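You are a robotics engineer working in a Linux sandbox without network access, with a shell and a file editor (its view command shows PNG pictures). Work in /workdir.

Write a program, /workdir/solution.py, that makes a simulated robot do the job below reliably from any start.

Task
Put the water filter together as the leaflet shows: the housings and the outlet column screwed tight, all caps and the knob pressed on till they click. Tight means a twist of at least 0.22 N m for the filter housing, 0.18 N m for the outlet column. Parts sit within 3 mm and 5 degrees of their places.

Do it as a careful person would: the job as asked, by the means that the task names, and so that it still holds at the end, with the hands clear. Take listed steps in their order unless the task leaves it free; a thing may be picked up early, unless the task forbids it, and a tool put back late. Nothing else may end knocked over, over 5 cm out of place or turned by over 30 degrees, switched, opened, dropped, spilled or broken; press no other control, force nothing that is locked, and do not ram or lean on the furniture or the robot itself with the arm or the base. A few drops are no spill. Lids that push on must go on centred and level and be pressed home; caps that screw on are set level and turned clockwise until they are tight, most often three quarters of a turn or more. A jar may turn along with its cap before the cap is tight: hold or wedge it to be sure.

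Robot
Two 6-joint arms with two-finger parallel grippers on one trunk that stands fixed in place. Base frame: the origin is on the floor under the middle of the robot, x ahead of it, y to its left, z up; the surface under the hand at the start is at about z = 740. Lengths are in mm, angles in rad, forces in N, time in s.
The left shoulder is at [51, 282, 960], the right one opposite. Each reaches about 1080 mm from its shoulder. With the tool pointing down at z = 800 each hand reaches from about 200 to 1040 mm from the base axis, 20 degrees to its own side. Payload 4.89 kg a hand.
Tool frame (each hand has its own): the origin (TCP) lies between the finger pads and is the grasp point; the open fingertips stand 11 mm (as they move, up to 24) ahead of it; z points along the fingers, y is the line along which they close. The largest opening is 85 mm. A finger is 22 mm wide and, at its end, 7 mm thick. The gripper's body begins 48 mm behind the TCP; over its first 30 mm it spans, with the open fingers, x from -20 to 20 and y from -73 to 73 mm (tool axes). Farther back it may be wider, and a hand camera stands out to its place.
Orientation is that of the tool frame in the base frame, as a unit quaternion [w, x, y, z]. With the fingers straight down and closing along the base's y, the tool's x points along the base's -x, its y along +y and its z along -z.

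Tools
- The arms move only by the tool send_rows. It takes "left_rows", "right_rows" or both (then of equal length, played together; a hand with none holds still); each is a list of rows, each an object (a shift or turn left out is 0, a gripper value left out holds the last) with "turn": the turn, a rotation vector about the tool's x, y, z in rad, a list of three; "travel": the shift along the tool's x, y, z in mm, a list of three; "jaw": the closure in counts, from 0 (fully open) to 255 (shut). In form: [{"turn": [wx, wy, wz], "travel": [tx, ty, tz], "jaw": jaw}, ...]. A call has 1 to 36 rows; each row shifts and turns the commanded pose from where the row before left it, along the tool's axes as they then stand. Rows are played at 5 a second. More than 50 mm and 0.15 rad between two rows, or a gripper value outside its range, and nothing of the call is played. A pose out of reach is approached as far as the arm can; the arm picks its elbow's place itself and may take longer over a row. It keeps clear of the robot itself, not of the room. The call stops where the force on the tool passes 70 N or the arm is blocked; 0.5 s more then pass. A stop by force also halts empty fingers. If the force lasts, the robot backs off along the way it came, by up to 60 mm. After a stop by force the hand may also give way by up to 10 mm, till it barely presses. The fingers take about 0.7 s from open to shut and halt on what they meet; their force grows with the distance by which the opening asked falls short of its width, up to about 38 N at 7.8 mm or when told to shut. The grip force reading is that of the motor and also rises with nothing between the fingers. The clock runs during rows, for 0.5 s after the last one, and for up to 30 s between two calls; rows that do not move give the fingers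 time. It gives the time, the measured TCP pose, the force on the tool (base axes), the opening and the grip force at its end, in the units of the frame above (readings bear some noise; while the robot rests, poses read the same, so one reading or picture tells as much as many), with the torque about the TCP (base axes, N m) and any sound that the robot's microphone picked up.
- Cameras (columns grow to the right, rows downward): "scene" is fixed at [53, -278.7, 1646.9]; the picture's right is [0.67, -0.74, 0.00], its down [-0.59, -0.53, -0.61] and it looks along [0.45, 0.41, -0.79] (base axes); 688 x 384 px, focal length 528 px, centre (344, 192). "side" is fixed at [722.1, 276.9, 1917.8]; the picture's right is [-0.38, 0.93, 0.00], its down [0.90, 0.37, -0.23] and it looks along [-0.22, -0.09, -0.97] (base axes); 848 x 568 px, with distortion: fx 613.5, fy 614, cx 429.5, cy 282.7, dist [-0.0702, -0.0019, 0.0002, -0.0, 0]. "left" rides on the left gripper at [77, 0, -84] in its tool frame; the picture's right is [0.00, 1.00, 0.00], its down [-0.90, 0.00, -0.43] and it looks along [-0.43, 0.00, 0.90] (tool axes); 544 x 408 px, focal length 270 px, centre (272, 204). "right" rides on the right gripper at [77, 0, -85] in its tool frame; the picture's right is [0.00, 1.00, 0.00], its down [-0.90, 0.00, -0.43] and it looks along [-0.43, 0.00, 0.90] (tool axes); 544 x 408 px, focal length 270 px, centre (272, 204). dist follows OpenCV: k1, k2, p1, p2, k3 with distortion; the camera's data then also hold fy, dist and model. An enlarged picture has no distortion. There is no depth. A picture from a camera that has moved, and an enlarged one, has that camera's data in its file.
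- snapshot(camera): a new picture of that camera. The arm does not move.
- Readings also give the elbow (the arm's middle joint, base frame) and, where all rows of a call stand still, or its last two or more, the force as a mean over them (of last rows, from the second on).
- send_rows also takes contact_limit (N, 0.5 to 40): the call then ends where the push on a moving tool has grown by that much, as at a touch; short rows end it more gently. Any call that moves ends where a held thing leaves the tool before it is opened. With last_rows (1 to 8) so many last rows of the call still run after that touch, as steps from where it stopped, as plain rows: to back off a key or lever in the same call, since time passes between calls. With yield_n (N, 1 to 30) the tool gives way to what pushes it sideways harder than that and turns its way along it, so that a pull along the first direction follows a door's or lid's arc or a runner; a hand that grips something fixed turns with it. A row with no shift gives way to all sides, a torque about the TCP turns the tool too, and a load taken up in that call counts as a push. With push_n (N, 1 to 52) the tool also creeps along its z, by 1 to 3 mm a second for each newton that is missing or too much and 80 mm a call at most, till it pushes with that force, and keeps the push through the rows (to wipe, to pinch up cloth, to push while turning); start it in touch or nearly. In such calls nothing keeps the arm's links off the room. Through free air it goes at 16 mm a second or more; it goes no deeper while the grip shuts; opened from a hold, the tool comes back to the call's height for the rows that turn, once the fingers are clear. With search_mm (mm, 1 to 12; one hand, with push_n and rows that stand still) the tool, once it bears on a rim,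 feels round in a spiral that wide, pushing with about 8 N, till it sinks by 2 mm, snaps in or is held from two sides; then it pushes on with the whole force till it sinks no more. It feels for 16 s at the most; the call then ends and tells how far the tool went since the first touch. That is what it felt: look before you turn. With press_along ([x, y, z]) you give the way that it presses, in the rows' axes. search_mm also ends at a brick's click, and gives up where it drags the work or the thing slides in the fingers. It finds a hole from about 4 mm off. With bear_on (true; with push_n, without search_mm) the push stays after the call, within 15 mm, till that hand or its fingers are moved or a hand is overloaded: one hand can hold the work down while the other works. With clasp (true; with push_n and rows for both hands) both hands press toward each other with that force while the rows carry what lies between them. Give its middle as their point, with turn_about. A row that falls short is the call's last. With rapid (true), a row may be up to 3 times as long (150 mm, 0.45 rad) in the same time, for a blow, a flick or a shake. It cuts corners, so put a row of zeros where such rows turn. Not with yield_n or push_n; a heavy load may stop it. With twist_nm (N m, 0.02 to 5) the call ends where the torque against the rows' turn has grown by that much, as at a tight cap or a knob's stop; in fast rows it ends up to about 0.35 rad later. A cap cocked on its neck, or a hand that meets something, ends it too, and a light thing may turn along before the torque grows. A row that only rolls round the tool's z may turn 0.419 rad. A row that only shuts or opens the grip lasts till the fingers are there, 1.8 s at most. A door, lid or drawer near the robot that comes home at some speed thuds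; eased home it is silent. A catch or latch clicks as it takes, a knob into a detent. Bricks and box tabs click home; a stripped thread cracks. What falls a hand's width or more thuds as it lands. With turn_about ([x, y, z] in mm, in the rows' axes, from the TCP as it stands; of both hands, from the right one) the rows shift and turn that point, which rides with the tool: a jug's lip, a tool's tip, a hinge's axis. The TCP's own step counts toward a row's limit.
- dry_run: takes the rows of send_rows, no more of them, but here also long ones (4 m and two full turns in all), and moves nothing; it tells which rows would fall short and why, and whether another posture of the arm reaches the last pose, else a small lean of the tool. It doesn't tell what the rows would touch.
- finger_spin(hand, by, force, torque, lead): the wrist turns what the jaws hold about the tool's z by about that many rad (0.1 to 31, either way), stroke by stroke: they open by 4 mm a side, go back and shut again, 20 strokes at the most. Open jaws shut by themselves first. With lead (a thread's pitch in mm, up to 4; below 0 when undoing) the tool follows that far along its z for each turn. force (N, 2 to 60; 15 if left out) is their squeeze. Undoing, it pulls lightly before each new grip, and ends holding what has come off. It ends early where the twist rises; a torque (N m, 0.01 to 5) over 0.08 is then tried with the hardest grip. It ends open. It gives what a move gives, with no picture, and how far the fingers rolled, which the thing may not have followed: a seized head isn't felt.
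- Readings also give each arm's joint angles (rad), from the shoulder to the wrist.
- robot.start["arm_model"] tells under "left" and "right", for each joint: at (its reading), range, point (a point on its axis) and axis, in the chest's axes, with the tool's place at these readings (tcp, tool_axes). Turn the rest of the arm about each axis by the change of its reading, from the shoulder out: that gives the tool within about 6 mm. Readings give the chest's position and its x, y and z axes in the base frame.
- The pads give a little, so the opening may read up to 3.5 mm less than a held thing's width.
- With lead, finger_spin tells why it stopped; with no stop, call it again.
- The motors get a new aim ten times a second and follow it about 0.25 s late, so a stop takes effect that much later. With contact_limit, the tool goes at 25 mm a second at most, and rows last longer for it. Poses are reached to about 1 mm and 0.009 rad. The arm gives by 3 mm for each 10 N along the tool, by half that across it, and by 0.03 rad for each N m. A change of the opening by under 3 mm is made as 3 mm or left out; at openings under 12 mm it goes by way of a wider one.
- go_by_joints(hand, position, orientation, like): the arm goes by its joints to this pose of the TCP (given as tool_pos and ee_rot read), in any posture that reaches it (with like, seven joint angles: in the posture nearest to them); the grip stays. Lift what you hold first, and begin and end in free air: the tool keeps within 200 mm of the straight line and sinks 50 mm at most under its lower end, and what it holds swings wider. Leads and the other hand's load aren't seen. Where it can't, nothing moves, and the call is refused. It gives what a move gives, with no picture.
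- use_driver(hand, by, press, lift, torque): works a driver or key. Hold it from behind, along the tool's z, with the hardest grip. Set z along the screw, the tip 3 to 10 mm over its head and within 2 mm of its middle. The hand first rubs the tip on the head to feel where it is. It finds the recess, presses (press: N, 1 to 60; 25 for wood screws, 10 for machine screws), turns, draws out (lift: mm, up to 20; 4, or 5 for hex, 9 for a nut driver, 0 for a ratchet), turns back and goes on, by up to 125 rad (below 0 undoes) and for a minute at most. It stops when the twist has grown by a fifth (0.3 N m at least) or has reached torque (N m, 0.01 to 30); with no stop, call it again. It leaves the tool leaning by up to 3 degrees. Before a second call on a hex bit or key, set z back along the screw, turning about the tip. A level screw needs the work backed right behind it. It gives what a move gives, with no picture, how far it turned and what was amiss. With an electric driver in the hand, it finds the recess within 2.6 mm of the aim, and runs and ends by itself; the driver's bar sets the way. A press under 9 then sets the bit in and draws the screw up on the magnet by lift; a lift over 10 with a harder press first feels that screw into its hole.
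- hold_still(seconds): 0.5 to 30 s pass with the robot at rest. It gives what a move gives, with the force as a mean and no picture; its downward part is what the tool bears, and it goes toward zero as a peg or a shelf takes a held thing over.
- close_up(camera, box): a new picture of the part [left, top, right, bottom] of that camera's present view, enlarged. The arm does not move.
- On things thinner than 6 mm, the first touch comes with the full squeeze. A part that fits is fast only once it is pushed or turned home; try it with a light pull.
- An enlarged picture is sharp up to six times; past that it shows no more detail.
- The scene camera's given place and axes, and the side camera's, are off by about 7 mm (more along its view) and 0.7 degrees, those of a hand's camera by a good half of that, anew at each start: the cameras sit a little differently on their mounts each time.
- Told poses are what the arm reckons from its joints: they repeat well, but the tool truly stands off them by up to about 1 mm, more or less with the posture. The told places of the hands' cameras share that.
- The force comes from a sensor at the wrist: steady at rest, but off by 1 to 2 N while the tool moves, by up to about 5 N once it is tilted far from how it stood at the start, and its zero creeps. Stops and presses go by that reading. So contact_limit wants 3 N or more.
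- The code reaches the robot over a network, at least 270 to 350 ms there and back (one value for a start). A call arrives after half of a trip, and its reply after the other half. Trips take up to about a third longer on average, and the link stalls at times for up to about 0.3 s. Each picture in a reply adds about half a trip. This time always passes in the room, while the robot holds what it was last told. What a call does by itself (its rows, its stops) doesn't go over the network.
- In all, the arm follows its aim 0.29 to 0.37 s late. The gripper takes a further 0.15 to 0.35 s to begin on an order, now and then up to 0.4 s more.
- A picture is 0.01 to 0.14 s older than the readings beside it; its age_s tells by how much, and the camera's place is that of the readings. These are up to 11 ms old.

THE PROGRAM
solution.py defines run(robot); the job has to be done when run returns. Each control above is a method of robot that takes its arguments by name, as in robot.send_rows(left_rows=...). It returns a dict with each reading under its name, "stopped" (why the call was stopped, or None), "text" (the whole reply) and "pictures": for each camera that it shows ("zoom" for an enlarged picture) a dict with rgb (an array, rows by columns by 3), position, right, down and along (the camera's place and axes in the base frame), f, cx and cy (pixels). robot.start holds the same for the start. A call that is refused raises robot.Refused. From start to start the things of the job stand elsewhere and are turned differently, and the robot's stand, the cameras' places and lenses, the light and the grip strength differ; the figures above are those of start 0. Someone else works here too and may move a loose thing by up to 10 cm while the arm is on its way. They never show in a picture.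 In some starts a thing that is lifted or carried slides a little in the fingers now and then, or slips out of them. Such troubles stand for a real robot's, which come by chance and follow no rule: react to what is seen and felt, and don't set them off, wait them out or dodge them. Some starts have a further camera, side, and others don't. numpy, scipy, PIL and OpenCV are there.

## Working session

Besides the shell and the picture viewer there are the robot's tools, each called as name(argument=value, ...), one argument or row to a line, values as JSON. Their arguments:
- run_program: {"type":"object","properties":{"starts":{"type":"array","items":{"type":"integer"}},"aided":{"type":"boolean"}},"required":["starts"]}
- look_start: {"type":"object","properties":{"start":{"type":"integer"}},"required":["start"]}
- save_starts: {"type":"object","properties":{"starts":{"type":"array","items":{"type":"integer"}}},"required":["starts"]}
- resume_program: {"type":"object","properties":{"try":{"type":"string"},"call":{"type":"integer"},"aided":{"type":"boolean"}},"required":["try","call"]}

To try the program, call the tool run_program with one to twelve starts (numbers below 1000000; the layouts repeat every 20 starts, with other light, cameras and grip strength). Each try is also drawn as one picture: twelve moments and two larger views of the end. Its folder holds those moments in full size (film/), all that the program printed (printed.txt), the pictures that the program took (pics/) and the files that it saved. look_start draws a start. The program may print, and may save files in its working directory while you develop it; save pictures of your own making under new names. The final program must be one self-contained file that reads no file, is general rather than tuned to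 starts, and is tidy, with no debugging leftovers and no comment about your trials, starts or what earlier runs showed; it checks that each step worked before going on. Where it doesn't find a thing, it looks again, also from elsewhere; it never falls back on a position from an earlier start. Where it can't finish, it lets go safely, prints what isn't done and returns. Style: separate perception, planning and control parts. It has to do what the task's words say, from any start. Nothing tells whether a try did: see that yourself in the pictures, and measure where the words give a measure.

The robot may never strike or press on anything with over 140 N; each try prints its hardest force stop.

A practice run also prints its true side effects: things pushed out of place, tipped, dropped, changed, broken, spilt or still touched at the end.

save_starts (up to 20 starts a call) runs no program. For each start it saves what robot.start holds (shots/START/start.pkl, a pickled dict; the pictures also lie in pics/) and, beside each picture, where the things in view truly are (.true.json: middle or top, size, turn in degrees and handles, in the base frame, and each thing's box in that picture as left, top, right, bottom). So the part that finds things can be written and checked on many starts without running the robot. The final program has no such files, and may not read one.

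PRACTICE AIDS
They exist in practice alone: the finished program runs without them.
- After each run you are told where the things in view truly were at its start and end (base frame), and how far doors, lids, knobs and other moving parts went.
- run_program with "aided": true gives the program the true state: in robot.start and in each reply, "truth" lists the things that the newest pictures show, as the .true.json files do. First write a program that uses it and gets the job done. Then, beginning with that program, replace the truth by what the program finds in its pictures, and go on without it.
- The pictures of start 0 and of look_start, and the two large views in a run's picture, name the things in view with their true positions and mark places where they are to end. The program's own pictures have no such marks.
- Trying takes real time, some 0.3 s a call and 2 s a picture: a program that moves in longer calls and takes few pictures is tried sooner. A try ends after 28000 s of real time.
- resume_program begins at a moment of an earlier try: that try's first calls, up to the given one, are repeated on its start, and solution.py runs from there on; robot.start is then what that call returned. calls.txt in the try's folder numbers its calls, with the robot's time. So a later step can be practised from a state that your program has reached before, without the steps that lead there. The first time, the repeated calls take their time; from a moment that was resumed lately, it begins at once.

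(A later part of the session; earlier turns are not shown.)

```bash
cd /workdir && cat src/40_control.py src/50_job.py src/90_run.py
```

```text
# ======================================================================================
# Control: one arm
# ======================================================================================

MOST_ROWS = 36
STILL = {"travel": [0.0, 0.0, 0.0]}


class Setback(Exception):
    """Something went otherwise than planned; the step can be tried again."""


class Arm:
    """Moves one hand. aim is the pose last commanded, pose the one measured; load is (kind, hold)."""

    def __init__(self, robot, hand):
        self.robot, self.hand = robot, hand
        self.correction, self.load, self.heard = Pose(np.zeros(3)), None, ""
        self.note(robot.start)
        self.aim, self.asked_opening = self.pose, self.opening

    def note(self, reply):
        w, x, y, z = reply[f"{self.hand}_ee_rot"]
        self.pose = Pose(np.array(reply[f"{self.hand}_tool_pos"], float), Rotation.from_quat([x, y, z, w]).as_matrix())
        self.opening, self.grip = reply[f"{self.hand}_opening"], reply[f"{self.hand}_grasp_force"]
        self.stopped = reply["stopped"]
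        self.heard += str(reply.get("heard") or "")

    def jaw(self, opening):
        self.asked_opening = opening
        return round(255 * (1 - min(opening, FULL_OPENING) / FULL_OPENING))

    def play(self, rows, **options):
        for first in range(0, len(rows), MOST_ROWS):
            self.note(self.robot.send_rows(**{f"{self.hand}_rows": rows[first:first + MOST_ROWS]}, **options))
            if self.stopped:
                break

    def follow(self, legs, opening=None, **options):
        """Goes along lists of poses, pausing between them; tells whether it got to the end."""
        rows = []
        for leg in legs:
            if np.linalg.norm(leg[-1].p - self.aim.p) < 0.02 and np.allclose(leg[-1].R, self.aim.R, atol=2e-4):
                continue
            rows += [STILL] * bool(rows)
            for pose in leg:
                change, self.aim = self.aim.inverse() @ pose, pose
                rows.append({"travel": change.p.tolist(), "turn": turn_of(change.R).tolist()})
        if opening is not None and opening != self.asked_opening:
            rows = [dict((rows or [STILL])[0], jaw=self.jaw(opening))] + rows[1:]
        if not rows:
            return True
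        self.play(rows, **options)
        error = self.aim.inverse() @ self.pose
        arrived = not self.stopped and np.linalg.norm(error.p) < 8 and np.linalg.norm(turn_of(error.R)) < 0.05
        if not arrived:
            self.aim = self.pose
        return arrived

    def move(self, goal, pace=30.0):
        if not self.follow([sweep(self.aim, goal, step=pace)]):
            raise Setback(f"the {self.hand} arm was held up: {self.stopped or 'it fell short'}")

    def rise(self, by, pace=20.0):
        self.move(self.aim.shifted(UP * by), pace)

    def lower(self, by, limit=7.0, pace=3.0):
        """Goes down gently until something is touched; tells whether that happened."""
        return not self.follow([sweep(self.aim, self.aim.shifted(-UP * by), step=pace)], contact_limit=limit)

    def settle(self, goal, point=np.zeros(3)):
        """Corrects the aim until a point of the tool's frame stands over where it does at the goal."""
        for _ in range(5):
            error, twist = goal.to_world(point) - self.pose.to_world(point), turn_of(goal.R @ self.pose.R.T)
            if math.hypot(*error[:2]) < 0.3 and abs(error[2]) < 1.2 and np.linalg.norm(twist) < 0.012:
                break
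            gain = 0.7 if np.linalg.norm(error) < 1.5 else 1.0
            rotation = turn(0.8 * twist * (np.linalg.norm(twist) >= 0.012)) @ self.aim.R
            self.move(Pose(self.aim.to_world(point) + gain * error - rotation @ point, rotation))

    def push(self, force, seconds, **options):
        """Pushes straight down with that force."""
        self.play([STILL] * round(5 * seconds), push_n=force, press_along=(-self.aim.R[2]).tolist(), **options)
        self.aim = self.pose

    def set_opening(self, opening):
        self.play([{"jaw": self.jaw(opening)}])

    def spin(self, by, lead, torque):
        """Screws in what the fingers are round; tells whether the twist rose to the torque."""
        self.note(self.robot.finger_spin(hand=self.hand, by=by, force=25, torque=torque, lead=lead))
        self.aim, self.asked_opening = self.pose, self.opening
        return "twist" in (self.stopped or "")

    def look(self, point=None, size=None):
        """A view from the hand's camera: the whole of it, or enlarged to size mm round a point."""
        if point is None:
            picture = self.robot.snapshot(camera=self.hand)["pictures"][self.hand]
        else:
            q = (self.pose @ CAMERA @ self.correction).to_local(point)
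            half = PICTURE_SIZE / 2 * np.clip(LENS_F * size / q[2] / PICTURE_SIZE[1], 0.17, 1.0)
            middle = np.clip(PICTURE_SIZE / 2 + LENS_F * q[:2] / q[2], half, PICTURE_SIZE - half)
            box = np.r_[middle - half, middle + half].tolist()
            picture = self.robot.close_up(camera=self.hand, box=box)["pictures"]["zoom"]
        return View(picture, self.hand, self.correction, placed(hand_model(self.opening + 1)[:7], self.pose))

    @property
    def carried(self):
        kind, hold = self.load
        return Part(kind, self.pose @ hold)


# ======================================================================================
# Control: the job
# ======================================================================================

SURVEY_Z = 1100.0
SURVEY_PITCH = 0.12
MOST_ATTEMPTS = 9
SNAP_FORCE = 36.0


class Job:
    def __init__(self, robot):
        self.arms = {hand: Arm(robot, hand) for hand in HANDS}
        chest = Pose(np.array(robot.start["chest position"], float), np.array(robot.start["chest axes"], float).T)
        self.kinematics = {hand: Kinematics(robot.start["arm_model"][hand], chest) for hand in HANDS}
        self.scene = self.planner = self.tone = self.busy = None
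        self.last_seen, self.mistaken = {}, []

    # ---- getting about ----

    def travel(self, arm, goal, opening=None, without=None):
        widest = round(max(arm.opening, opening or 0.0))
        body = loaded_skin(*arm.load) if arm.load else hand_skin(widest)
        if not arm.follow(self.planner.route(arm.hand, arm.aim, goal, body, without), opening):
            raise Setback(f"the {arm.hand} arm was held up: {arm.stopped or 'it fell short'}")

    def park(self, arm):
        y = min(520.0, self.scene.left_wall - 230) if arm.hand == "left" else -480.0
        self.travel(arm, Pose(np.array([330.0, y, SURVEY_Z]), DOWN))

    def use(self, hand):
        """The arm of that hand, once the other is out of its way."""
        if self.busy not in (None, hand):
            self.park(self.arms[self.busy])
        self.busy = hand
        return self.arms[hand]

    # ---- finding things ----

    def overview(self):
        """Wide views of the whole table, from high over it."""
        def view_from(arm, x, y, roll=0.0):
            arm.move(Pose(np.array([x, y, SURVEY_Z]), turn((roll, 0, 0)) @ tool_rotation(0, SURVEY_PITCH)), 45.0)
            return arm.look()

        left, right = self.arms.values()
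        views = [view_from(right, x, y) for x, y in ((380, -80), (600, -80), (600, -330), (380, -330))]
        inner = [view_from(left, x, 200) for x in (600, 380)]
        table = Survey(inner, {"left": table_tone(inner)}).table_top()
        y = min(480.0, table.at.p[1] + table.half[1] - 200)
        return views + inner + [view_from(left, x, y, 0.2) for x in (380, 600)]

    def calibration_views(self, arm):
        """Close views of the boss nearest to the arm, with the wrist turned, from two heights."""
        shoulder = self.kinematics[arm.hand].points[0]
        bosses = [self.scene.base.to_world((x, 0, BOSS_TOP)) for x in BOSS_X]
        boss = bosses[1] if arm.hand == "left" else min(bosses, key=lambda p: flat_distance(p, shoulder))
        stations = []
        for heights, yaws in (((960, 930), (-1.5, 0, 1.5)), ((860, 885, 905), (1.5, 0, -1.5))):
            options = [[Pose(at_height(boss, z), tool_rotation(yaw)) for yaw in yaws] for z in heights]
            options = [[pose for pose, room in zip(poses, self.planner.clearance(arm.hand, poses, hand_skin(85))[0])
                        if room > 12] for poses in options]
            views = []
            for pose in max(options, key=len):
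                self.travel(arm, pose)
                views += [arm.look(boss, size) for size in ((72, 200) if pose.p[2] > 920 else (72,))]
            stations.append(views)
        return stations

    def survey(self):
        """Finds the table and the base, calibrates the cameras on the base, then finds the parts."""
        views = self.overview()
        self.tone = {hand: table_tone([view for view in views if view.hand == hand]) for hand in HANDS}
        survey = Survey(views, self.tone)
        table = survey.table_top()
        fit = survey.base(within(table, 0))
        if fit is None or fit.support < LEAST_SUPPORT:
            raise NoWay("the filter's base is not to be seen")
        base = fit.pose
        survey.ignore(placed([SLAB], base))
        leaflets = survey.leaflets(table)
        self.scene = Scene(table, leaflets, base, survey.heights(table, leaflets + placed([SLAB], base)))
        self.planner, self.busy = Planner(self.scene, self.kinematics), "left"
        for hand in ("right", "left"):
            arm = self.use(hand)
            own = [view for view in views if view.hand == hand]
            arm.correction, base = calibrate(self.calibration_views(arm) + [[view] for view in own], base)
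            for view in own:
                view.pose = view.told @ arm.correction
        survey = Survey(views, self.tone)
        table = survey.table_top()
        survey.ignore(placed([SLAB], base))
        leaflets = survey.leaflets(table)
        parts, heights = survey.kit(table, base, leaflets)
        self.scene = self.planner.scene = Scene(table, leaflets, base, heights)
        self.scene.add_kit(parts, heights)

    def look_round(self, points):
        """Wide views of the table round the points, each by a hand that gets there."""
        views = []
        for point in points:
            for hand in sorted(HANDS, key=lambda h: (h == "left") == (point[1] < -120)):
                pose = self.planner.viewpoint(hand, point)
                if pose is not None:
                    with contextlib.suppress(NoWay):
                        arm = self.use(hand)
                        self.travel(arm, pose, FULL_OPENING)
                        views.append(arm.look())
                    break
        return views

    def search(self, kind):
        """Looks for a part that is not where it was: first round that place, then all over the table."""
        near, table = self.last_seen.get(kind, self.scene.base.p), self.scene.table
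        across = np.arange(self.scene.left_wall - 200, -450, -260)
        rounds = ([near + (dx, dy, 0) for dx, dy in ((70, 90), (-90, 0), (70, -90))],
                  [np.array([table.at.p[0] + dx, y, TABLE_Z]) for y in across for dx in (-170, 110)])
        views = []
        for points, reach in zip(rounds, (260.0, 2000.0)):
            views += self.look_round(points)
            if not views:
                continue
            survey, known = Survey(views, self.tone), self.scene.things()
            survey.ignore(self.scene.on_table())
            expected = within(table, -10) * ramp(np.linalg.norm(GRID - at_height(near, TABLE_Z), axis=2), reach + 60, reach)
            expected *= np.where(self.scene.relief.heights > 45, 0.5, 1.0)
            found = [part for part in survey.find(kind, expected, known, fallen=True) if part.score > 0.12
                     and all(other.kind is not kind or flat_distance(other.middle, part.middle) > 12 for other in self.mistaken)]
            if found:
                self.scene.loose.append(found[0])
                return
        raise NoWay(f"the {kind.name} is not to be seen")

    def sight(self, arm, part):
        """Measures a loose part from over it; one that is not there is struck off."""
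        kind = part.kind
        centre = np.mean([piece.at.to_world(piece.sphere[0]) for piece in part.pieces], 0) if kind is SPOUT else part.middle
        view = arm.look(centre, 150 if kind is SPOUT else 1.1 * math.hypot(2 * kind.radius, kind.height) + 30)
        fit = fit_part(part, [view], 10.0, self.scene.things(part))
        if fit.support < LEAST_SUPPORT:
            self.scene.loose.remove(part)
            self.mistaken.append(part)
            self.last_seen[kind] = part.middle
            raise Setback(f"the {kind.name} is not where it was")
        part.pose = fit.pose

    def sight_load(self, arm):
        """Measures how the part lies in the fingers."""
        kind, hold = arm.load
        size = 150 if kind is SPOUT else math.hypot(2 * kind.radius, 0.7 * kind.height) + 22
        fit = fit_held(arm.look(arm.carried.middle, size), arm.pose, kind, hold)
        if fit.support < LEAST_SUPPORT or not self.grips(arm):
            raise Setback(f"the {kind.name} has slipped")
        arm.load = kind, fit.pose

    def sight_guide(self, arm, step):
        """The base's pose as the guide of this step shows it."""
        for _ in range(2):
            base, stack = self.scene.base, self.scene.assembly(step.x)
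            view = arm.look(seat_pose(base, step, step.entry).p, 2 * step.guide.radius + 50)
            others = arm.carried.pieces + placed([p for p in self.scene.assembly() if all(p is not q for q in stack)], base)
            whole, guide = fit_guide(view, base, stack, step.guide, others)
            if whole.support >= LEAST_SUPPORT and flat_distance(whole.pose.p, base.p) < 5:
                self.scene.base = Pose(at_height(whole.pose.p, TABLE_Z), base.R)
                return Pose(at_height(guide.p, TABLE_Z), base.R)
            self.find_base(arm)
        raise Setback("the base has moved")

    def find_base(self, arm):
        """Measures the base anew from where the hand is."""
        base, others = self.scene.base, arm.carried.pieces if arm.load else []
        guesses = [Pose(base.p, turn(UP * yaw) @ base.R) for yaw in np.linspace(-0.3, 0.3, 13)]
        fit = fit_solid([arm.look()], self.scene.assembly(), guesses, (30, 30, 0.3, 0, 0, 0.05), 30.0, others)
        if fit.support >= LEAST_SUPPORT:
            self.scene.base = Pose(at_height(fit.pose.p, TABLE_Z), fit.pose.R)

    # ---- handling ----

    @staticmethod
    def grips(arm):
        kind = arm.load[0]
        return kind.width - 4.5 < arm.opening < kind.width + 3

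    def take(self, transfer):
        """Picks the part up; tells False if it stands so far from where it was thought that a new plan is needed."""
        arm, part, kind = self.use(transfer.hand), transfer.part, transfer.part.kind
        self.travel(arm, transfer.pick.shifted(UP * RAISE), transfer.opening)
        self.sight(arm, part)
        pick = min(tools_for(kind, part.pose, transfer.hold), key=lambda tool: np.linalg.norm(tool.R - transfer.pick.R))
        if flat_distance(pick.p, transfer.pick.p) > 6:
            return False
        arm.move(pick.shifted(UP * RAISE))
        if arm.lower(RAISE, 10.0, 5.0) and arm.pose.p[2] > pick.p[2] + 2.5:
            arm.rise(RAISE)
            raise Setback(f"the fingers met something on the way to the {kind.name}")
        if np.abs(arm.pose.p - pick.p).max() > 1.0:
            arm.settle(pick)
        off = arm.pose.inverse() @ pick
        hold = Pose(off.p * (1, 0, 1), turn(turn_of(off.R) * (0, 1, 0))) @ transfer.hold
        arm.set_opening(kind.width - kind.squash if kind.squash else 0.0)
        arm.load, arm.heard = (kind, hold), ""
        if not self.grips(arm):
            arm.load = None
            arm.set_opening(transfer.opening)
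            arm.rise(RAISE)
            raise Setback(f"the fingers missed the {kind.name}")
        self.scene.loose.remove(part)
        self.last_seen[kind] = part.middle
        arm.rise(RAISE)
        return True

    def carry(self, arm, goal):
        start = arm.carried.middle
        try:
            self.travel(arm, goal)
        finally:
            self.last_seen[arm.load[0]] = (start + arm.carried.middle) / 2 if not arm.stopped else arm.carried.middle
        self.sight_load(arm)

    def release(self, arm, spare=11.0):
        kind, arm.load = arm.load[0], None
        arm.set_opening(kind.width + spare)

    def put_down(self, arm, place):
        """Stands or lays the held part on the table at a planned tool pose."""
        kind, planned = arm.load
        goal = place @ planned
        self.carry(arm, place.shifted(UP * RAISE))
        hold = arm.load[1]
        rotation = turn_onto(place.R @ hold.axis, goal.axis) @ place.R
        place = Pose(goal.p - rotation @ hold.p, rotation)
        arm.move(place.shifted(UP * RAISE))
        arm.lower(RAISE - 10, 8.0, 5.0) or arm.lower(15.0, 5.0, 2.5)
        part = arm.carried
        if part.level > 8:
            arm.rise(RAISE)
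            raise Setback(f"something is in the way of the {kind.name}")
        self.release(arm, 16.0)
        self.scene.loose.append(Part(kind, Pose(at_height(part.pose.p, goal.p[2]), goal.R)))
        arm.rise(RAISE + 20)

    def insert(self, arm, step, place):
        """Brings the held part onto its guide and down as far as it goes lightly; tells whether it went on."""
        hold = arm.load[1]
        seat = seat_pose(self.sight_guide(arm, step), step, step.entry + 4)
        rotation = seat.R @ hold.R.T if step.kind is SPOUT else turn_onto(place.R @ hold.axis, UP) @ place.R
        start = Pose(seat.p - rotation @ hold.p, rotation)
        arm.move(Pose(at_height(start.p, arm.aim.p[2]), rotation))
        if not arm.lower(arm.aim.p[2] - start.p[2], 8.0, 5.0):
            arm.settle(start, hold.p)
            arm.lower(step.entry + 4 - step.rest + 3)
        depth = min((step.entry - step.rest) / 2, 6.0)
        if step.kind is SEAL:
            return abs(self.foot(arm) - step.rest) < 3.5
        if step.entry - depth < self.foot(arm) < step.entry + 2.5 and not step.kind.is_ring:
            arm.push(10.0, 1.0, search_mm=3)
        elif step.fixing == "slide" and self.foot(arm) > step.seat + 2:
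            arm.push(14.0, 1.0 + (self.foot(arm) - step.seat) / 14)
        return self.foot(arm) < (step.seat + 2.5 if step.fixing == "slide" else step.entry - depth)

    @staticmethod
    def foot(arm):
        return arm.carried.pose.p[2] - TABLE_Z

    def press(self, arm, step, force):
        """Presses on the part's top with the fingertips; tells how far over its seat the part then stands."""
        touch = self.planner.touch(arm.hand, step, arm.aim)
        self.travel(arm, touch.shifted(UP * 30), step.spread)
        arm.settle(touch.shifted(UP * 30))
        if arm.lower(36.0, 5.0) and force:
            arm.push(force, 2.0)
            arm.rise(6.0)
            arm.lower(16.0, 5.0, 2.0)
        height = arm.pose.p[2] - touch.p[2]
        arm.rise(30.0)
        return height

    def screw(self, arm, step):
        """Turns the part, which stands on its thread, until it is tight."""
        arm.load = None
        turns = (step.rest - step.seat + 1) / step.lead * 2 * math.pi
        tight = any(arm.spin(by, step.lead, step.torque) for by in (min(turns, 30.0), 5.0, 5.0, 5.0))
        arm.rise(RAISE)
        height = self.press(arm, step, 0.0)
        if not tight or abs(height) > 2.5:
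            raise NoWay(f"the {step.kind.name} does not screw home")

    def align_spout(self, arm, step, hold):
        """Turns the fitted spout until it points to the base's labelled side."""
        part = Part(SPOUT, seat_pose(self.scene.base, step, step.seat))
        for _ in range(3):
            seat = seat_pose(self.scene.base, step, step.seat)
            part.pose = fit_part(part, [arm.look(seat.to_world((36, 0, 20)), 150)], 3.0, self.scene.things()).pose
            if abs(wrap(yaw_of(part.pose.R[:, 0]) - yaw_of(seat.R[:, 0]))) < 0.04:
                return
            arm.move((part.pose @ hold.inverse()).shifted(UP * RAISE))
            arm.lower(RAISE, 10.0, 5.0)
            arm.set_opening(0.0)
            arm.move(Pose(part.pose.p, seat.R) @ hold.inverse())
            arm.set_opening(SPOUT.width + 11)
            arm.rise(RAISE)
            part.pose = seat

    def mount(self, arm, step, place):
        """Fixes the held part in its place and checks that it is home."""
        kind = step.kind
        hover = place.shifted(UP * hover_rise(step, arm.load[1], self.planner.stack_top(step)))
        self.carry(arm, hover)
        for attempt in range(3):
            if self.insert(arm, step, place):
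                break
            arm.move(Pose(at_height(arm.aim.p, hover.p[2]), arm.aim.R), 15.0)
            self.sight_load(arm)
        else:
            raise Setback(f"the {kind.name} does not go on")
        hold = arm.load[1]
        self.last_seen[kind] = arm.carried.middle
        if step.fixing == "screw":
            self.screw(arm, step)
        else:
            if step.fixing == "snap":
                arm.push(SNAP_FORCE, 2.4)
            self.release(arm, 8.0 if kind.aside else 11.0)
            arm.rise(RAISE)
        if kind is SPOUT:
            self.align_spout(arm, step, hold)
        if step.fixing in ("snap", "press"):
            height = self.press(arm, step, 12.0 if step.fixing == "press" else 0.0 if "snap" in arm.heard else 45.0)
            if abs(height) > 2.5:
                raise Setback(f"the {kind.name} is not home")
        self.scene.fitted.append(Part(kind, seat_pose(Pose(np.zeros(3)), step, step.seat)))

    def recover(self):
        """Leaves the hand empty: a part that is still held is stood on a free spot."""
        arm = self.arms[self.busy]
        if arm.load and self.grips(arm):
            with contextlib.suppress(Setback):
                self.sight_load(arm)
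                self.put_down(arm, self.planner.setting_down(arm.hand, *arm.load, arm.pose.p))
        if arm.load:
            self.release(arm)

    def do(self, step):
        for _ in range(MOST_ATTEMPTS):
            try:
                if not any(part.kind is step.kind for part in self.scene.loose):
                    self.search(step.kind)
                parts = [part for part in self.scene.loose if part.kind is step.kind]
                transfer = self.planner.transfer(step, parts, self.busy)
                if not self.take(transfer):
                    continue
                if not transfer.staged:
                    return self.mount(self.arms[transfer.hand], step, transfer.place)
                self.put_down(self.arms[transfer.hand], transfer.place)
            except Setback as setback:
                print(f"{setback}; trying again")
                self.recover()
        raise NoWay(f"the {step.kind.name} could not be fitted")

    def withdraw(self):
        """Lets go of what is held and takes the hand clear of the work."""
        if self.planner is not None:
            with contextlib.suppress(Setback, NoWay):
                self.recover()
            with contextlib.suppress(Setback, NoWay):
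                self.park(self.arms[self.busy])


def run(robot):
    job, steps = Job(robot), leaflet_steps()
    try:
        job.survey()
        while steps:
            job.do(steps[0])
            steps.pop(0)
        print("The filter is put together.")
    except (Setback, NoWay, robot.Refused) as trouble:
        print(f"Stopped: {trouble}. Not fitted: {', '.join(step.kind.name for step in steps)}.")
    job.withdraw()
```

```bash
cd /workdir && sed -n 64,70p runs/022_start0/calls.txt | cut -c1-700
```

```text
64 120.1 s send_rows
65 122.2 s send_rows
66 125.6 s send_rows
67 128.0 s send_rows
68 129.6 s send_rows
69 132.0 s send_rows
70 132.4 s snapshot
```

```bash
cd /workdir && cat src/20_vision.py src/22_colour.py src/26_measure.py src/28_scene.py
```

```text
# ======================================================================================
# Perception: pictures, and fitting the kit's solids to their edges
# ======================================================================================

LEAST_SUPPORT, SURE_SUPPORT = 0.3, 0.55


def sample(image, uv, border=cv2.BORDER_REPLICATE):
    """Bilinear values of an image at pixel positions of any shape."""
    flat = uv.reshape(-1, 2).astype(np.float32)
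    count = len(flat)
    grid = np.resize(flat, (max(1, -(-count // 1024)), 1024, 2))
    values = cv2.remap(image, grid[..., 0], grid[..., 1], cv2.INTER_LINEAR, borderMode=border)
    return values.reshape((-1,) + image.shape[2:])[:count].reshape(uv.shape[:-1] + image.shape[2:])


class View:
    """A hand camera's picture. told is the camera's reported pose, pose the corrected one."""

    def __init__(self, picture, hand, correction, hand_pieces=()):
        axes = np.array([picture["right"], picture["down"], picture["along"]], float).T
        self.told = Pose(np.array(picture["position"], float), Rotation.from_matrix(axes).as_matrix())
        self.pose = self.told @ correction
        self.hand, self.hand_pieces = hand, list(hand_pieces)
        self.rgb = np.asarray(picture["rgb"])
        self.f = float(picture["f"])
        self.centre = np.array([picture["cx"], picture["cy"]], float) - 0.5
        self.size = np.array(self.rgb.shape[1::-1])
        self._gradients = {}

    def project(self, points, pose=None):
        q = (pose or self.pose).to_local(points)
        return self.centre + self.f * q[..., :2] / np.maximum(q[..., 2:], 1.0)

    def contains(self, uv, margin=3):
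        return ((uv >= margin) & (uv <= self.size - 1 - margin)).all(-1)

    def pixel_size(self, point):
        return max(self.pose.to_local(point)[2], 20.0) / self.f

    def gradients(self, blur):
        """Colour gradients (rows, columns, 3) along u and v, in units of their noise."""
        if blur not in self._gradients:
            smooth = cv2.GaussianBlur(np.sqrt(self.rgb.astype(np.float32) + 6), (0, 0), blur)
            gu, gv = cv2.Sobel(smooth, -1, 1, 0, ksize=1), cv2.Sobel(smooth, -1, 0, 1, ksize=1)
            noise = np.median(np.linalg.norm(gu[::3, ::3], axis=2)) + 0.03 / blur
            self._gradients[blur] = gu / noise, gv / noise
        return self._gradients[blur]

    def hidden(self, points, pieces, margin):
        """Which points are out of sight behind the pieces."""
        toward = self.pose.p - points
        length = np.linalg.norm(toward, axis=1, keepdims=True)
        steps = np.r_[np.arange(1.0, 9.0, 1.0), np.arange(10.0, length.max(initial=12.0) - 15, 2.5)]
        steps = steps[steps > 4 * margin]
        ray = points[:, None] + np.minimum(steps[None, :], length - 15)[..., None] * (toward / length)[:, None]
        return (distance_to(pieces, ray, limit=margin + 1) < margin).any(1)

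    def outline(self, pieces, others=(), step_px=5.0):
        """The visible edge points of the pieces, and their tangents."""
        points, tangents = [], []
        for piece in pieces:
            step = step_px * self.pixel_size(piece.at.to_world(piece.sphere[0]))
            p, t = piece.edges(piece.at.to_local(self.pose.p), step)
            points.append(piece.at.to_world(p))
            tangents.append(t @ piece.at.R.T)
        points, tangents = np.concatenate(points), np.concatenate(tangents)
        keep = self.contains(self.project(points))
        keep[keep] = ~self.hidden(points[keep], pieces, -0.1)
        keep[keep] = ~self.hidden(points[keep], list(others) + self.hand_pieces, 0.3)
        return points[keep], tangents[keep]

    def normals(self, points, tangents):
        uv = self.project(points)
        along = unit(self.project(points + 0.1 * tangents) - uv + 1e-9)
        return uv, np.stack([along[:, 1], -along[:, 0]], 1)

    def edge_strength(self, uv, normals, blur, smear=(0.0,)):
        """How strongly the colour changes along the normals and not across them."""
        gu, gv = self.gradients(blur)
        nu, nv = normals[..., :1], normals[..., 1:]
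        tangents = np.concatenate([-nv, nu], -1)
        du = sum(sample(gu, uv + s * tangents) for s in smear) / len(smear)
        dv = sum(sample(gv, uv + s * tangents) for s in smear) / len(smear)
        along = np.linalg.norm(du * nu + dv * nv, axis=-1)
        across = np.linalg.norm(dv * nu - du * nv, axis=-1)
        return np.maximum(along - across, 0) * self.contains(uv, 1)

    def best_shift(self, points, tangents, reach_px):
        """The shift in the picture that lays the edge points best on edges, and its score."""
        stride = max(1, len(points) // 150)
        uv, normals = self.normals(points[::stride], tangents[::stride])
        shift, score = np.zeros(2), 0.0
        spacing = max(1.0, round(reach_px / 14))
        for reach, step in ((reach_px, spacing), (1.5 * spacing, max(0.5, spacing / 3))):
            line = step * np.arange(-math.ceil(reach / step), math.ceil(reach / step) + 1)
            shifts = shift + np.stack(np.meshgrid(line, line), -1).reshape(-1, 2)
            strength = self.edge_strength(uv + shifts[:, None], normals[None], max(1.2, round(0.7 * step, 1)))
            scores = (strength / (strength + 8)).mean(1)
            shift, score = shifts[scores.argmax()], scores.max()
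        return shift, score

    def match_edges(self, points, tangents, window):
        """For each point the nearest clear edge along its normal: pixel, normal and weight."""
        uv, normals = self.normals(points, tangents)
        offsets = np.arange(-window - 0.5, window + 0.51, 0.5)
        lines = uv[:, None] + offsets[None, :, None] * normals[:, None]
        strength = self.edge_strength(lines, normals[:, None], 1.2, (-2.0, 0.0, 2.0))
        before, here, after = strength[:, :-2], strength[:, 1:-1], strength[:, 2:]
        peaks = here * (here >= before) * (here > after) * np.exp(-0.5 * (offsets[1:-1] / window) ** 2)
        rows, best = np.arange(len(uv)), peaks.argmax(1)
        a, b, c = before[rows, best], here[rows, best], after[rows, best]
        found = offsets[1:-1][best] + 0.25 * np.clip((c - a) / np.maximum(2 * b - a - c, 1e-6), -1, 1)
        weight = np.clip((b - 1.5) / 5, 0, 1) * (peaks[rows, best] > 0)
        return uv + found[:, None] * normals, normals, weight


@dataclass
class Fit:
    """A fitted pose, the share of its outline that lies on edges, and its size against the model's."""
    pose: Pose
    support: float = 0.0
    scale: float = 1.0


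def solve_motion(fit, guess, sigma, frame, sightings, noise):
    """One step toward the fit that lays model points on their matched edges.

    sigma tells how far its place, turn and size may differ from the guess.
    """
    pose = fit.pose
    offset = np.r_[frame.T @ (pose.p - guess.p), frame.T @ turn_of(pose.R @ guess.R.T), fit.scale - 1]
    normal_matrix, gradient = np.diag(1 / sigma ** 2), -offset / sigma ** 2
    for view, points, spokes, (edges, normals, weight) in sightings:
        uv = view.project(points)
        error = dot(edges - uv, normals)
        moves = [*frame.T, *(np.cross(axis, points - pose.p) for axis in frame.T), spokes]
        slope = np.stack([dot(view.project(points + 1e-3 * move) - uv, normals) / 1e-3 for move in moves], 1)
        weight = weight / (1 + (error / noise) ** 2) / 0.5 ** 2 * min(1.0, 60 / max(len(points), 1))
        normal_matrix += slope.T @ (slope * weight[:, None])
        gradient += slope.T @ (error * weight)
    step = np.linalg.solve(normal_matrix, gradient)
    return Fit(Pose(pose.p + frame @ step[:3], turn(frame @ step[3:6]) @ pose.R), 0.0, fit.scale + step[6])


def fit_solid(views, model, guesses, sigma, reach, others=(), frame=np.eye(3), size_sigma=0.005):
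    """Fit a rigid model to the edges in the views.

    The best of the guesses, shifted by up to reach mm in the first view, is refined; sigma holds
    how freely it moves along and about the axes of frame. others may hide it.
    """
    sigma = np.maximum(np.r_[sigma, size_sigma], 1e-5)
    first, best = views[0], None
    for guess in guesses:
        points, tangents = first.outline(placed(model, guess), others)
        if len(points) >= 8:
            shift, score = first.best_shift(points, tangents, reach / first.pixel_size(points.mean(0)))
            if best is None or score > best[0]:
                best = score, guess, points, shift
    if best is None:
        return Fit(guesses[0])
    _, guess, points, shift = best
    fit, local = Fit(guess), np.tile(guess.to_local(points), (2, 1))
    centre = local.mean(0)
    aims = np.tile(first.project(points) + shift, (2, 1)), np.repeat(np.eye(2), len(points), 0), 0.05 + 0 * local[:, 0]
    for _ in range(2):
        fit = solve_motion(fit, guess, sigma, frame, [(first, fit.pose.to_world(local), 0 * local, aims)], 1e4)

    def sighting(view, local, tangents, window):
        points = fit.pose.to_world(centre + fit.scale * (local - centre))
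        return view, points, (local - centre) @ fit.pose.R.T, view.match_edges(points, tangents @ fit.pose.R.T, window)

    for window, rounds in ((4.0, 2), (2.5, 3), (1.5, 3)):
        outlines = [(view, *view.outline(placed(model, fit.pose), others)) for view in views]
        outlines = [(view, fit.pose.to_local(p), t @ fit.pose.R) for view, p, t in outlines if len(p)]
        for _ in range(rounds):
            fit = solve_motion(fit, guess, sigma, frame, [sighting(*o, window) for o in outlines], window / 2)
    if outlines:
        fit.support = float(np.concatenate([sighting(*o, 1.5)[3][2] for o in outlines]).mean())
    return fit


# --------------------------------------------------------------------------------------
# Perception: colours, and telling a part by its looks
# --------------------------------------------------------------------------------------

def ramp(value, zero, one):
    return np.clip((value - zero) / (one - zero), 0, 1)


def tones(rgb):
    """Greenness, warmth and lightness of each pixel, on a log scale."""
    log = np.log(cv2.GaussianBlur(rgb.astype(np.float32), (0, 0), 0.8) + 8)
    return log[..., 1] - (log[..., 0] + log[..., 2]) / 2, log[..., 0] - log[..., 2], log.mean(2)


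def table_tone(views):
    """Greenness and warmth of the table top as one camera shows it."""
    green, warm, light = (np.concatenate([t[::3, ::3].ravel() for t in group])
                          for group in zip(*(tones(view.rgb) for view in views)))
    chosen = (light > np.percentile(light, 45)) & (green > np.percentile(green, 70))
    return np.median(green[chosen]), np.median(warm[chosen])


def colour_masks(view, tone):
    """For each named colour how well each pixel matches it, judged against the table's tone."""
    green, warm, light = tones(view.rgb)
    green, warm = green - tone[0], warm - tone[1]
    table = ramp(np.hypot(green / 0.03, warm / 0.12), 1.9, 0.9)
    bare = light[table > 0.9]
    light = light - (np.median(bare) if bare.size > 5000 else np.percentile(light, 70))
    grey = ramp(green, -0.025, -0.055) * ramp(green, -0.2, -0.14) * ramp(np.abs(warm), 0.3, 0.2)
    shaded = ramp(np.hypot((green - 0.035) / 0.03, (warm - 0.12) / 0.12), 1.9, 0.9) * ramp(light, -0.3, -0.5)
    table = np.maximum(table * ramp(light, -1.2, -0.9), shaded * ramp(light, -1.4, -1.1))
    masks = {
        "table": table,
        "blue": ramp(warm, -0.4, -0.65),
        "bluish": ramp(warm, -0.15, -0.3) * ramp(green, -0.03, -0.07),
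        "clear": ramp(warm, -0.08, -0.18) * ramp(green, -0.1, -0.07) * ramp(warm, -0.65, -0.4),
        "green": ramp(green, 0.12, 0.25) * ramp(np.abs(warm), 0.6, 0.4),
        "yellow": ramp(warm, 0.4, 0.8) * ramp(green, -0.02, 0.1),
        "red": ramp(warm, 0.3, 0.6) * ramp(green, -0.15, -0.25),
        "black": grey * ramp(light, -0.45, -1.05),
        "white": grey * ramp(light, -0.65, -0.3) * ramp(warm, -0.09, -0.04),
        "chrome": ramp(np.hypot(green / 0.03, warm / 0.07), 0.8, 1.7) * ramp(light, -1.4, -1.1)
        * ramp(np.abs(warm - 0.1), 0.3, 0.2) * ramp(green, 0.02, 0.0),
    }
    masks["mirror"] = np.maximum(masks["chrome"], ramp(np.hypot(green / 0.08, warm / 0.25), 1.5, 1.0))
    return {name: mask.astype(np.float32) for name, mask in masks.items()}


def silhouette(view, pieces):
    """1 for the pixels that the pieces cover."""
    total = np.zeros(view.rgb.shape[:2], np.uint8)

    def filled(points):
        mask = np.zeros_like(total)
        points = points[view.pose.to_local(points)[:, 2] > 8]
        if len(points):
            cv2.fillConvexPoly(mask, cv2.convexHull((8 * view.project(points)).round().astype(np.int32)), 1, shift=3)
        return mask

    for piece in pieces:
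        mask = filled(piece.at.to_world(piece.corners))
        if isinstance(piece, Round) and piece.bore:
            foot, top = (filled(piece.at.to_world(circle(piece.bore, h, 24))) for h in piece.span)
            mask &= 1 - (foot & top)
        total |= mask
    return total


def widened(mask, pixels):
    return cv2.distanceTransform(1 - mask, cv2.DIST_L2, 3) <= pixels


def unhidden(view, pieces):
    return ~widened(silhouette(view, pieces), 3 * view.f / LENS_F)


def jointly(scores):
    return np.prod(np.maximum(scores, 0), axis=0) ** (1 / len(scores))


def likeness(part, views, masks, clear):
    """How well the part's colours fill its outline, and end there, in the views' clear pixels."""
    sums = np.zeros((len(part.kind.patches), 4))
    for view, colours, usable in zip(views, masks, clear):
        pixel = view.pixel_size(part.middle)
        whole = silhouette(view, part.pieces)
        beyond = usable & ~widened(whole, 1.0 + 1.5 / pixel)
        for row, patch in zip(sums, part.kind.patches):
            piece = Round(((patch.radius, patch.low), (patch.radius, patch.high)), patch.bore, at=part.pose)
            area = whole if len(sums) == 1 else silhouette(view, [piece])
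            inside, around = (area > 0) & usable, widened(area, 7.0 / pixel) & beyond
            colour = colours[patch.colour]
            row += np.array([colour[inside].sum(), inside.sum(), colour[around].sum(), around.sum()]) * pixel ** 2
    stands_out = np.array([patch.stands_out for patch in part.kind.patches])
    return float(jointly(sums[:, 0] / (sums[:, 1] + 10) - stands_out * sums[:, 2] / (sums[:, 3] + 10)))


# --------------------------------------------------------------------------------------
# Perception: close measurements
# --------------------------------------------------------------------------------------

def calibrate(stations, base):
    """A hand camera's true pose on its mount, relative to the told one, from views of the bosses.

    stations are lists of views taken with the TCP at one place; base is roughly known.
    """
    sightings = []
    for station, views in enumerate(stations):
        for view, boss in itertools.product(views, BOSSES):
            if view.contains(view.project(base.to_world(boss.at.p + UP * BOSS_TOP)), 20):
                fit = fit_solid([view], [boss], [base], (10, 10, 5, 0, 0, 0), 12, size_sigma=0)
                points, tangents = view.outline(placed([boss], fit.pose))
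                if fit.support > 0.45:
                    sightings.append((view, station, fit.pose.to_local(points), view.match_edges(points, tangents, 1.5)))

    def unpack(x):
        return Pose(x[:3], turn(x[3:6])), Pose(base.p + [x[6], x[7], 0], turn(UP * x[8]) @ base.R), x[9:].reshape(-1, 3)

    def residuals(x):
        correction, pose, offsets = unpack(x)
        terms = [x[:3] / 5, x[3:6] / 0.008, x[6:9] / (20, 20, 0.1), x[9:] / 0.25]
        for view, station, points, (edges, normals, weight) in sightings:
            error = dot(view.project(pose.to_world(points) + offsets[station], view.told @ correction) - edges, normals)
            terms.append(error / np.sqrt(1 + np.abs(error)) * np.sqrt(weight * 30 / len(error)) / 0.4)
        return np.concatenate(terms)

    return unpack(least_squares(residuals, np.zeros(9 + 3 * len(stations))).x)[:2]


def fit_held(view, tool, kind, hold):
    """Where a held part lies in the tool's frame; it is taken to have stayed unless it has clearly slid."""
    model = placed(kind.model, hold)
    if kind.squash:
        model = [replace(piece, squash=1 - kind.squash / kind.width) for piece in model]
    droop = 0.08 if kind.aside else 0.006
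    twist = 0.1 if kind is SPOUT else 0.04 if kind.aside else 0.0
    size_sigma = 0.03 if kind.is_ring else 0.005
    fit = fit_solid([view], model, [tool], (0.4, 0.4, 0.5, droop, 0.015, twist), 3.0, (), tool.R, size_sigma)
    if fit.support < SURE_SUPPORT or np.linalg.norm(fit.pose.p - tool.p) > 1.3:
        guesses = [tool @ Pose(np.zeros(3), turn((0.0, tilt, 0.0))) for tilt in (0.0, -0.1, 0.1, -0.22, 0.22)]
        slid = fit_solid([view], model, guesses, (2.5, 0.6, 5.0, droop, 0.1, twist), 10.0, (), tool.R, size_sigma)
        fit = slid if slid.support > fit.support - 0.05 else fit
    return replace(fit, pose=tool.inverse() @ fit.pose @ hold)


def fit_guide(view, base, stack, guide, others):
    """The base's pose as the stack at one place shows it, and as the guide on top alone does."""
    whole = fit_solid([view], stack, [base], (6, 6, 0.4, 0, 0, 0), 12.0, others)
    rest = [piece for piece in stack if piece.radius > guide.radius + 1]
    alone = fit_solid([view], [guide], [whole.pose], (1, 1, 0.3, 0, 0, 0), 1.2, others + placed(rest, whole.pose))
    return whole, alone.pose if alone.support > LEAST_SUPPORT else whole.pose


class Scene:
    """What is known of the workplace. The poses of the fitted parts are in the base's frame."""
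    ROBOT_STAND = [block((-200, 165), (-510, 510), (0, 799))] + [
        rod((51, side * 282, 799), (51, side * 282, 1030), 76.0) for side in (-1, 1)]

    def __init__(self, table, leaflets, base, heights):
        self.table, self.base = table, base
        depth, length, _ = table.half
        walls = [block((depth, depth + 200), (-2000, 2000), (0, 1500)),
                 block((-2000, 2000), (length, length + 200), (0, 1500))]
        self.leaflets, self.left_wall = leaflets, table.at.p[1] + length
        self.walls = placed(walls, table.at)
        self.relief, self.rail = Relief(heights), []
        self.loose, self.fitted = [], []

    def add_kit(self, parts, heights):
        """Takes in the parts found; what covers the table round those in holders is the low holder."""
        self.loose = list(parts)
        for part in parts:
            if part.kind.holder:
                reach, height = part.kind.holder
                near = np.linalg.norm((GRID - part.pose.p)[..., :2], axis=2) < reach
                heights = np.where(near, np.minimum(heights, height), heights)
        self.relief = Relief(heights)
        rings = np.array([part.pose.p for part in parts if part.kind.is_ring])
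        if len(rings) > 2:
            middle = rings.mean(0)
            frame = upright(middle, 0.0, yaw_of(np.linalg.svd(rings - middle)[2][0]))
            along = frame.to_local(rings)[:, 0]
            self.rail = placed([block((along.min() - 35, along.max() + 35), (-7, 7), (0, SEAL.rest))], frame)

    def assembly(self, x=None):
        """The pieces on the base in its own frame; with x, those at that place only."""
        pieces = BASE_MODEL + [piece for part in self.fitted for piece in part.pieces]
        return [piece for piece in pieces if x is None or flat_distance(piece.at.p, (x, 0)) < 1]

    def on_table(self, without=None):
        loose = [piece for part in self.loose if part is not without for piece in part.pieces]
        return self.leaflets + placed(self.assembly(), self.base) + loose

    def things(self, without=None):
        return self.walls + self.on_table(without)

    def ground(self):
        """The solids that fingertips may come close to from above."""
        return [self.table, self.relief] + self.rail + placed([SLAB], self.base)

    @contextlib.contextmanager
    def supposing(self, part, instead):
        """For a while, the scene with a loose part put elsewhere."""
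        loose, self.loose = self.loose, [instead if other is part else other for other in self.loose]
        yield
        self.loose = loose
```

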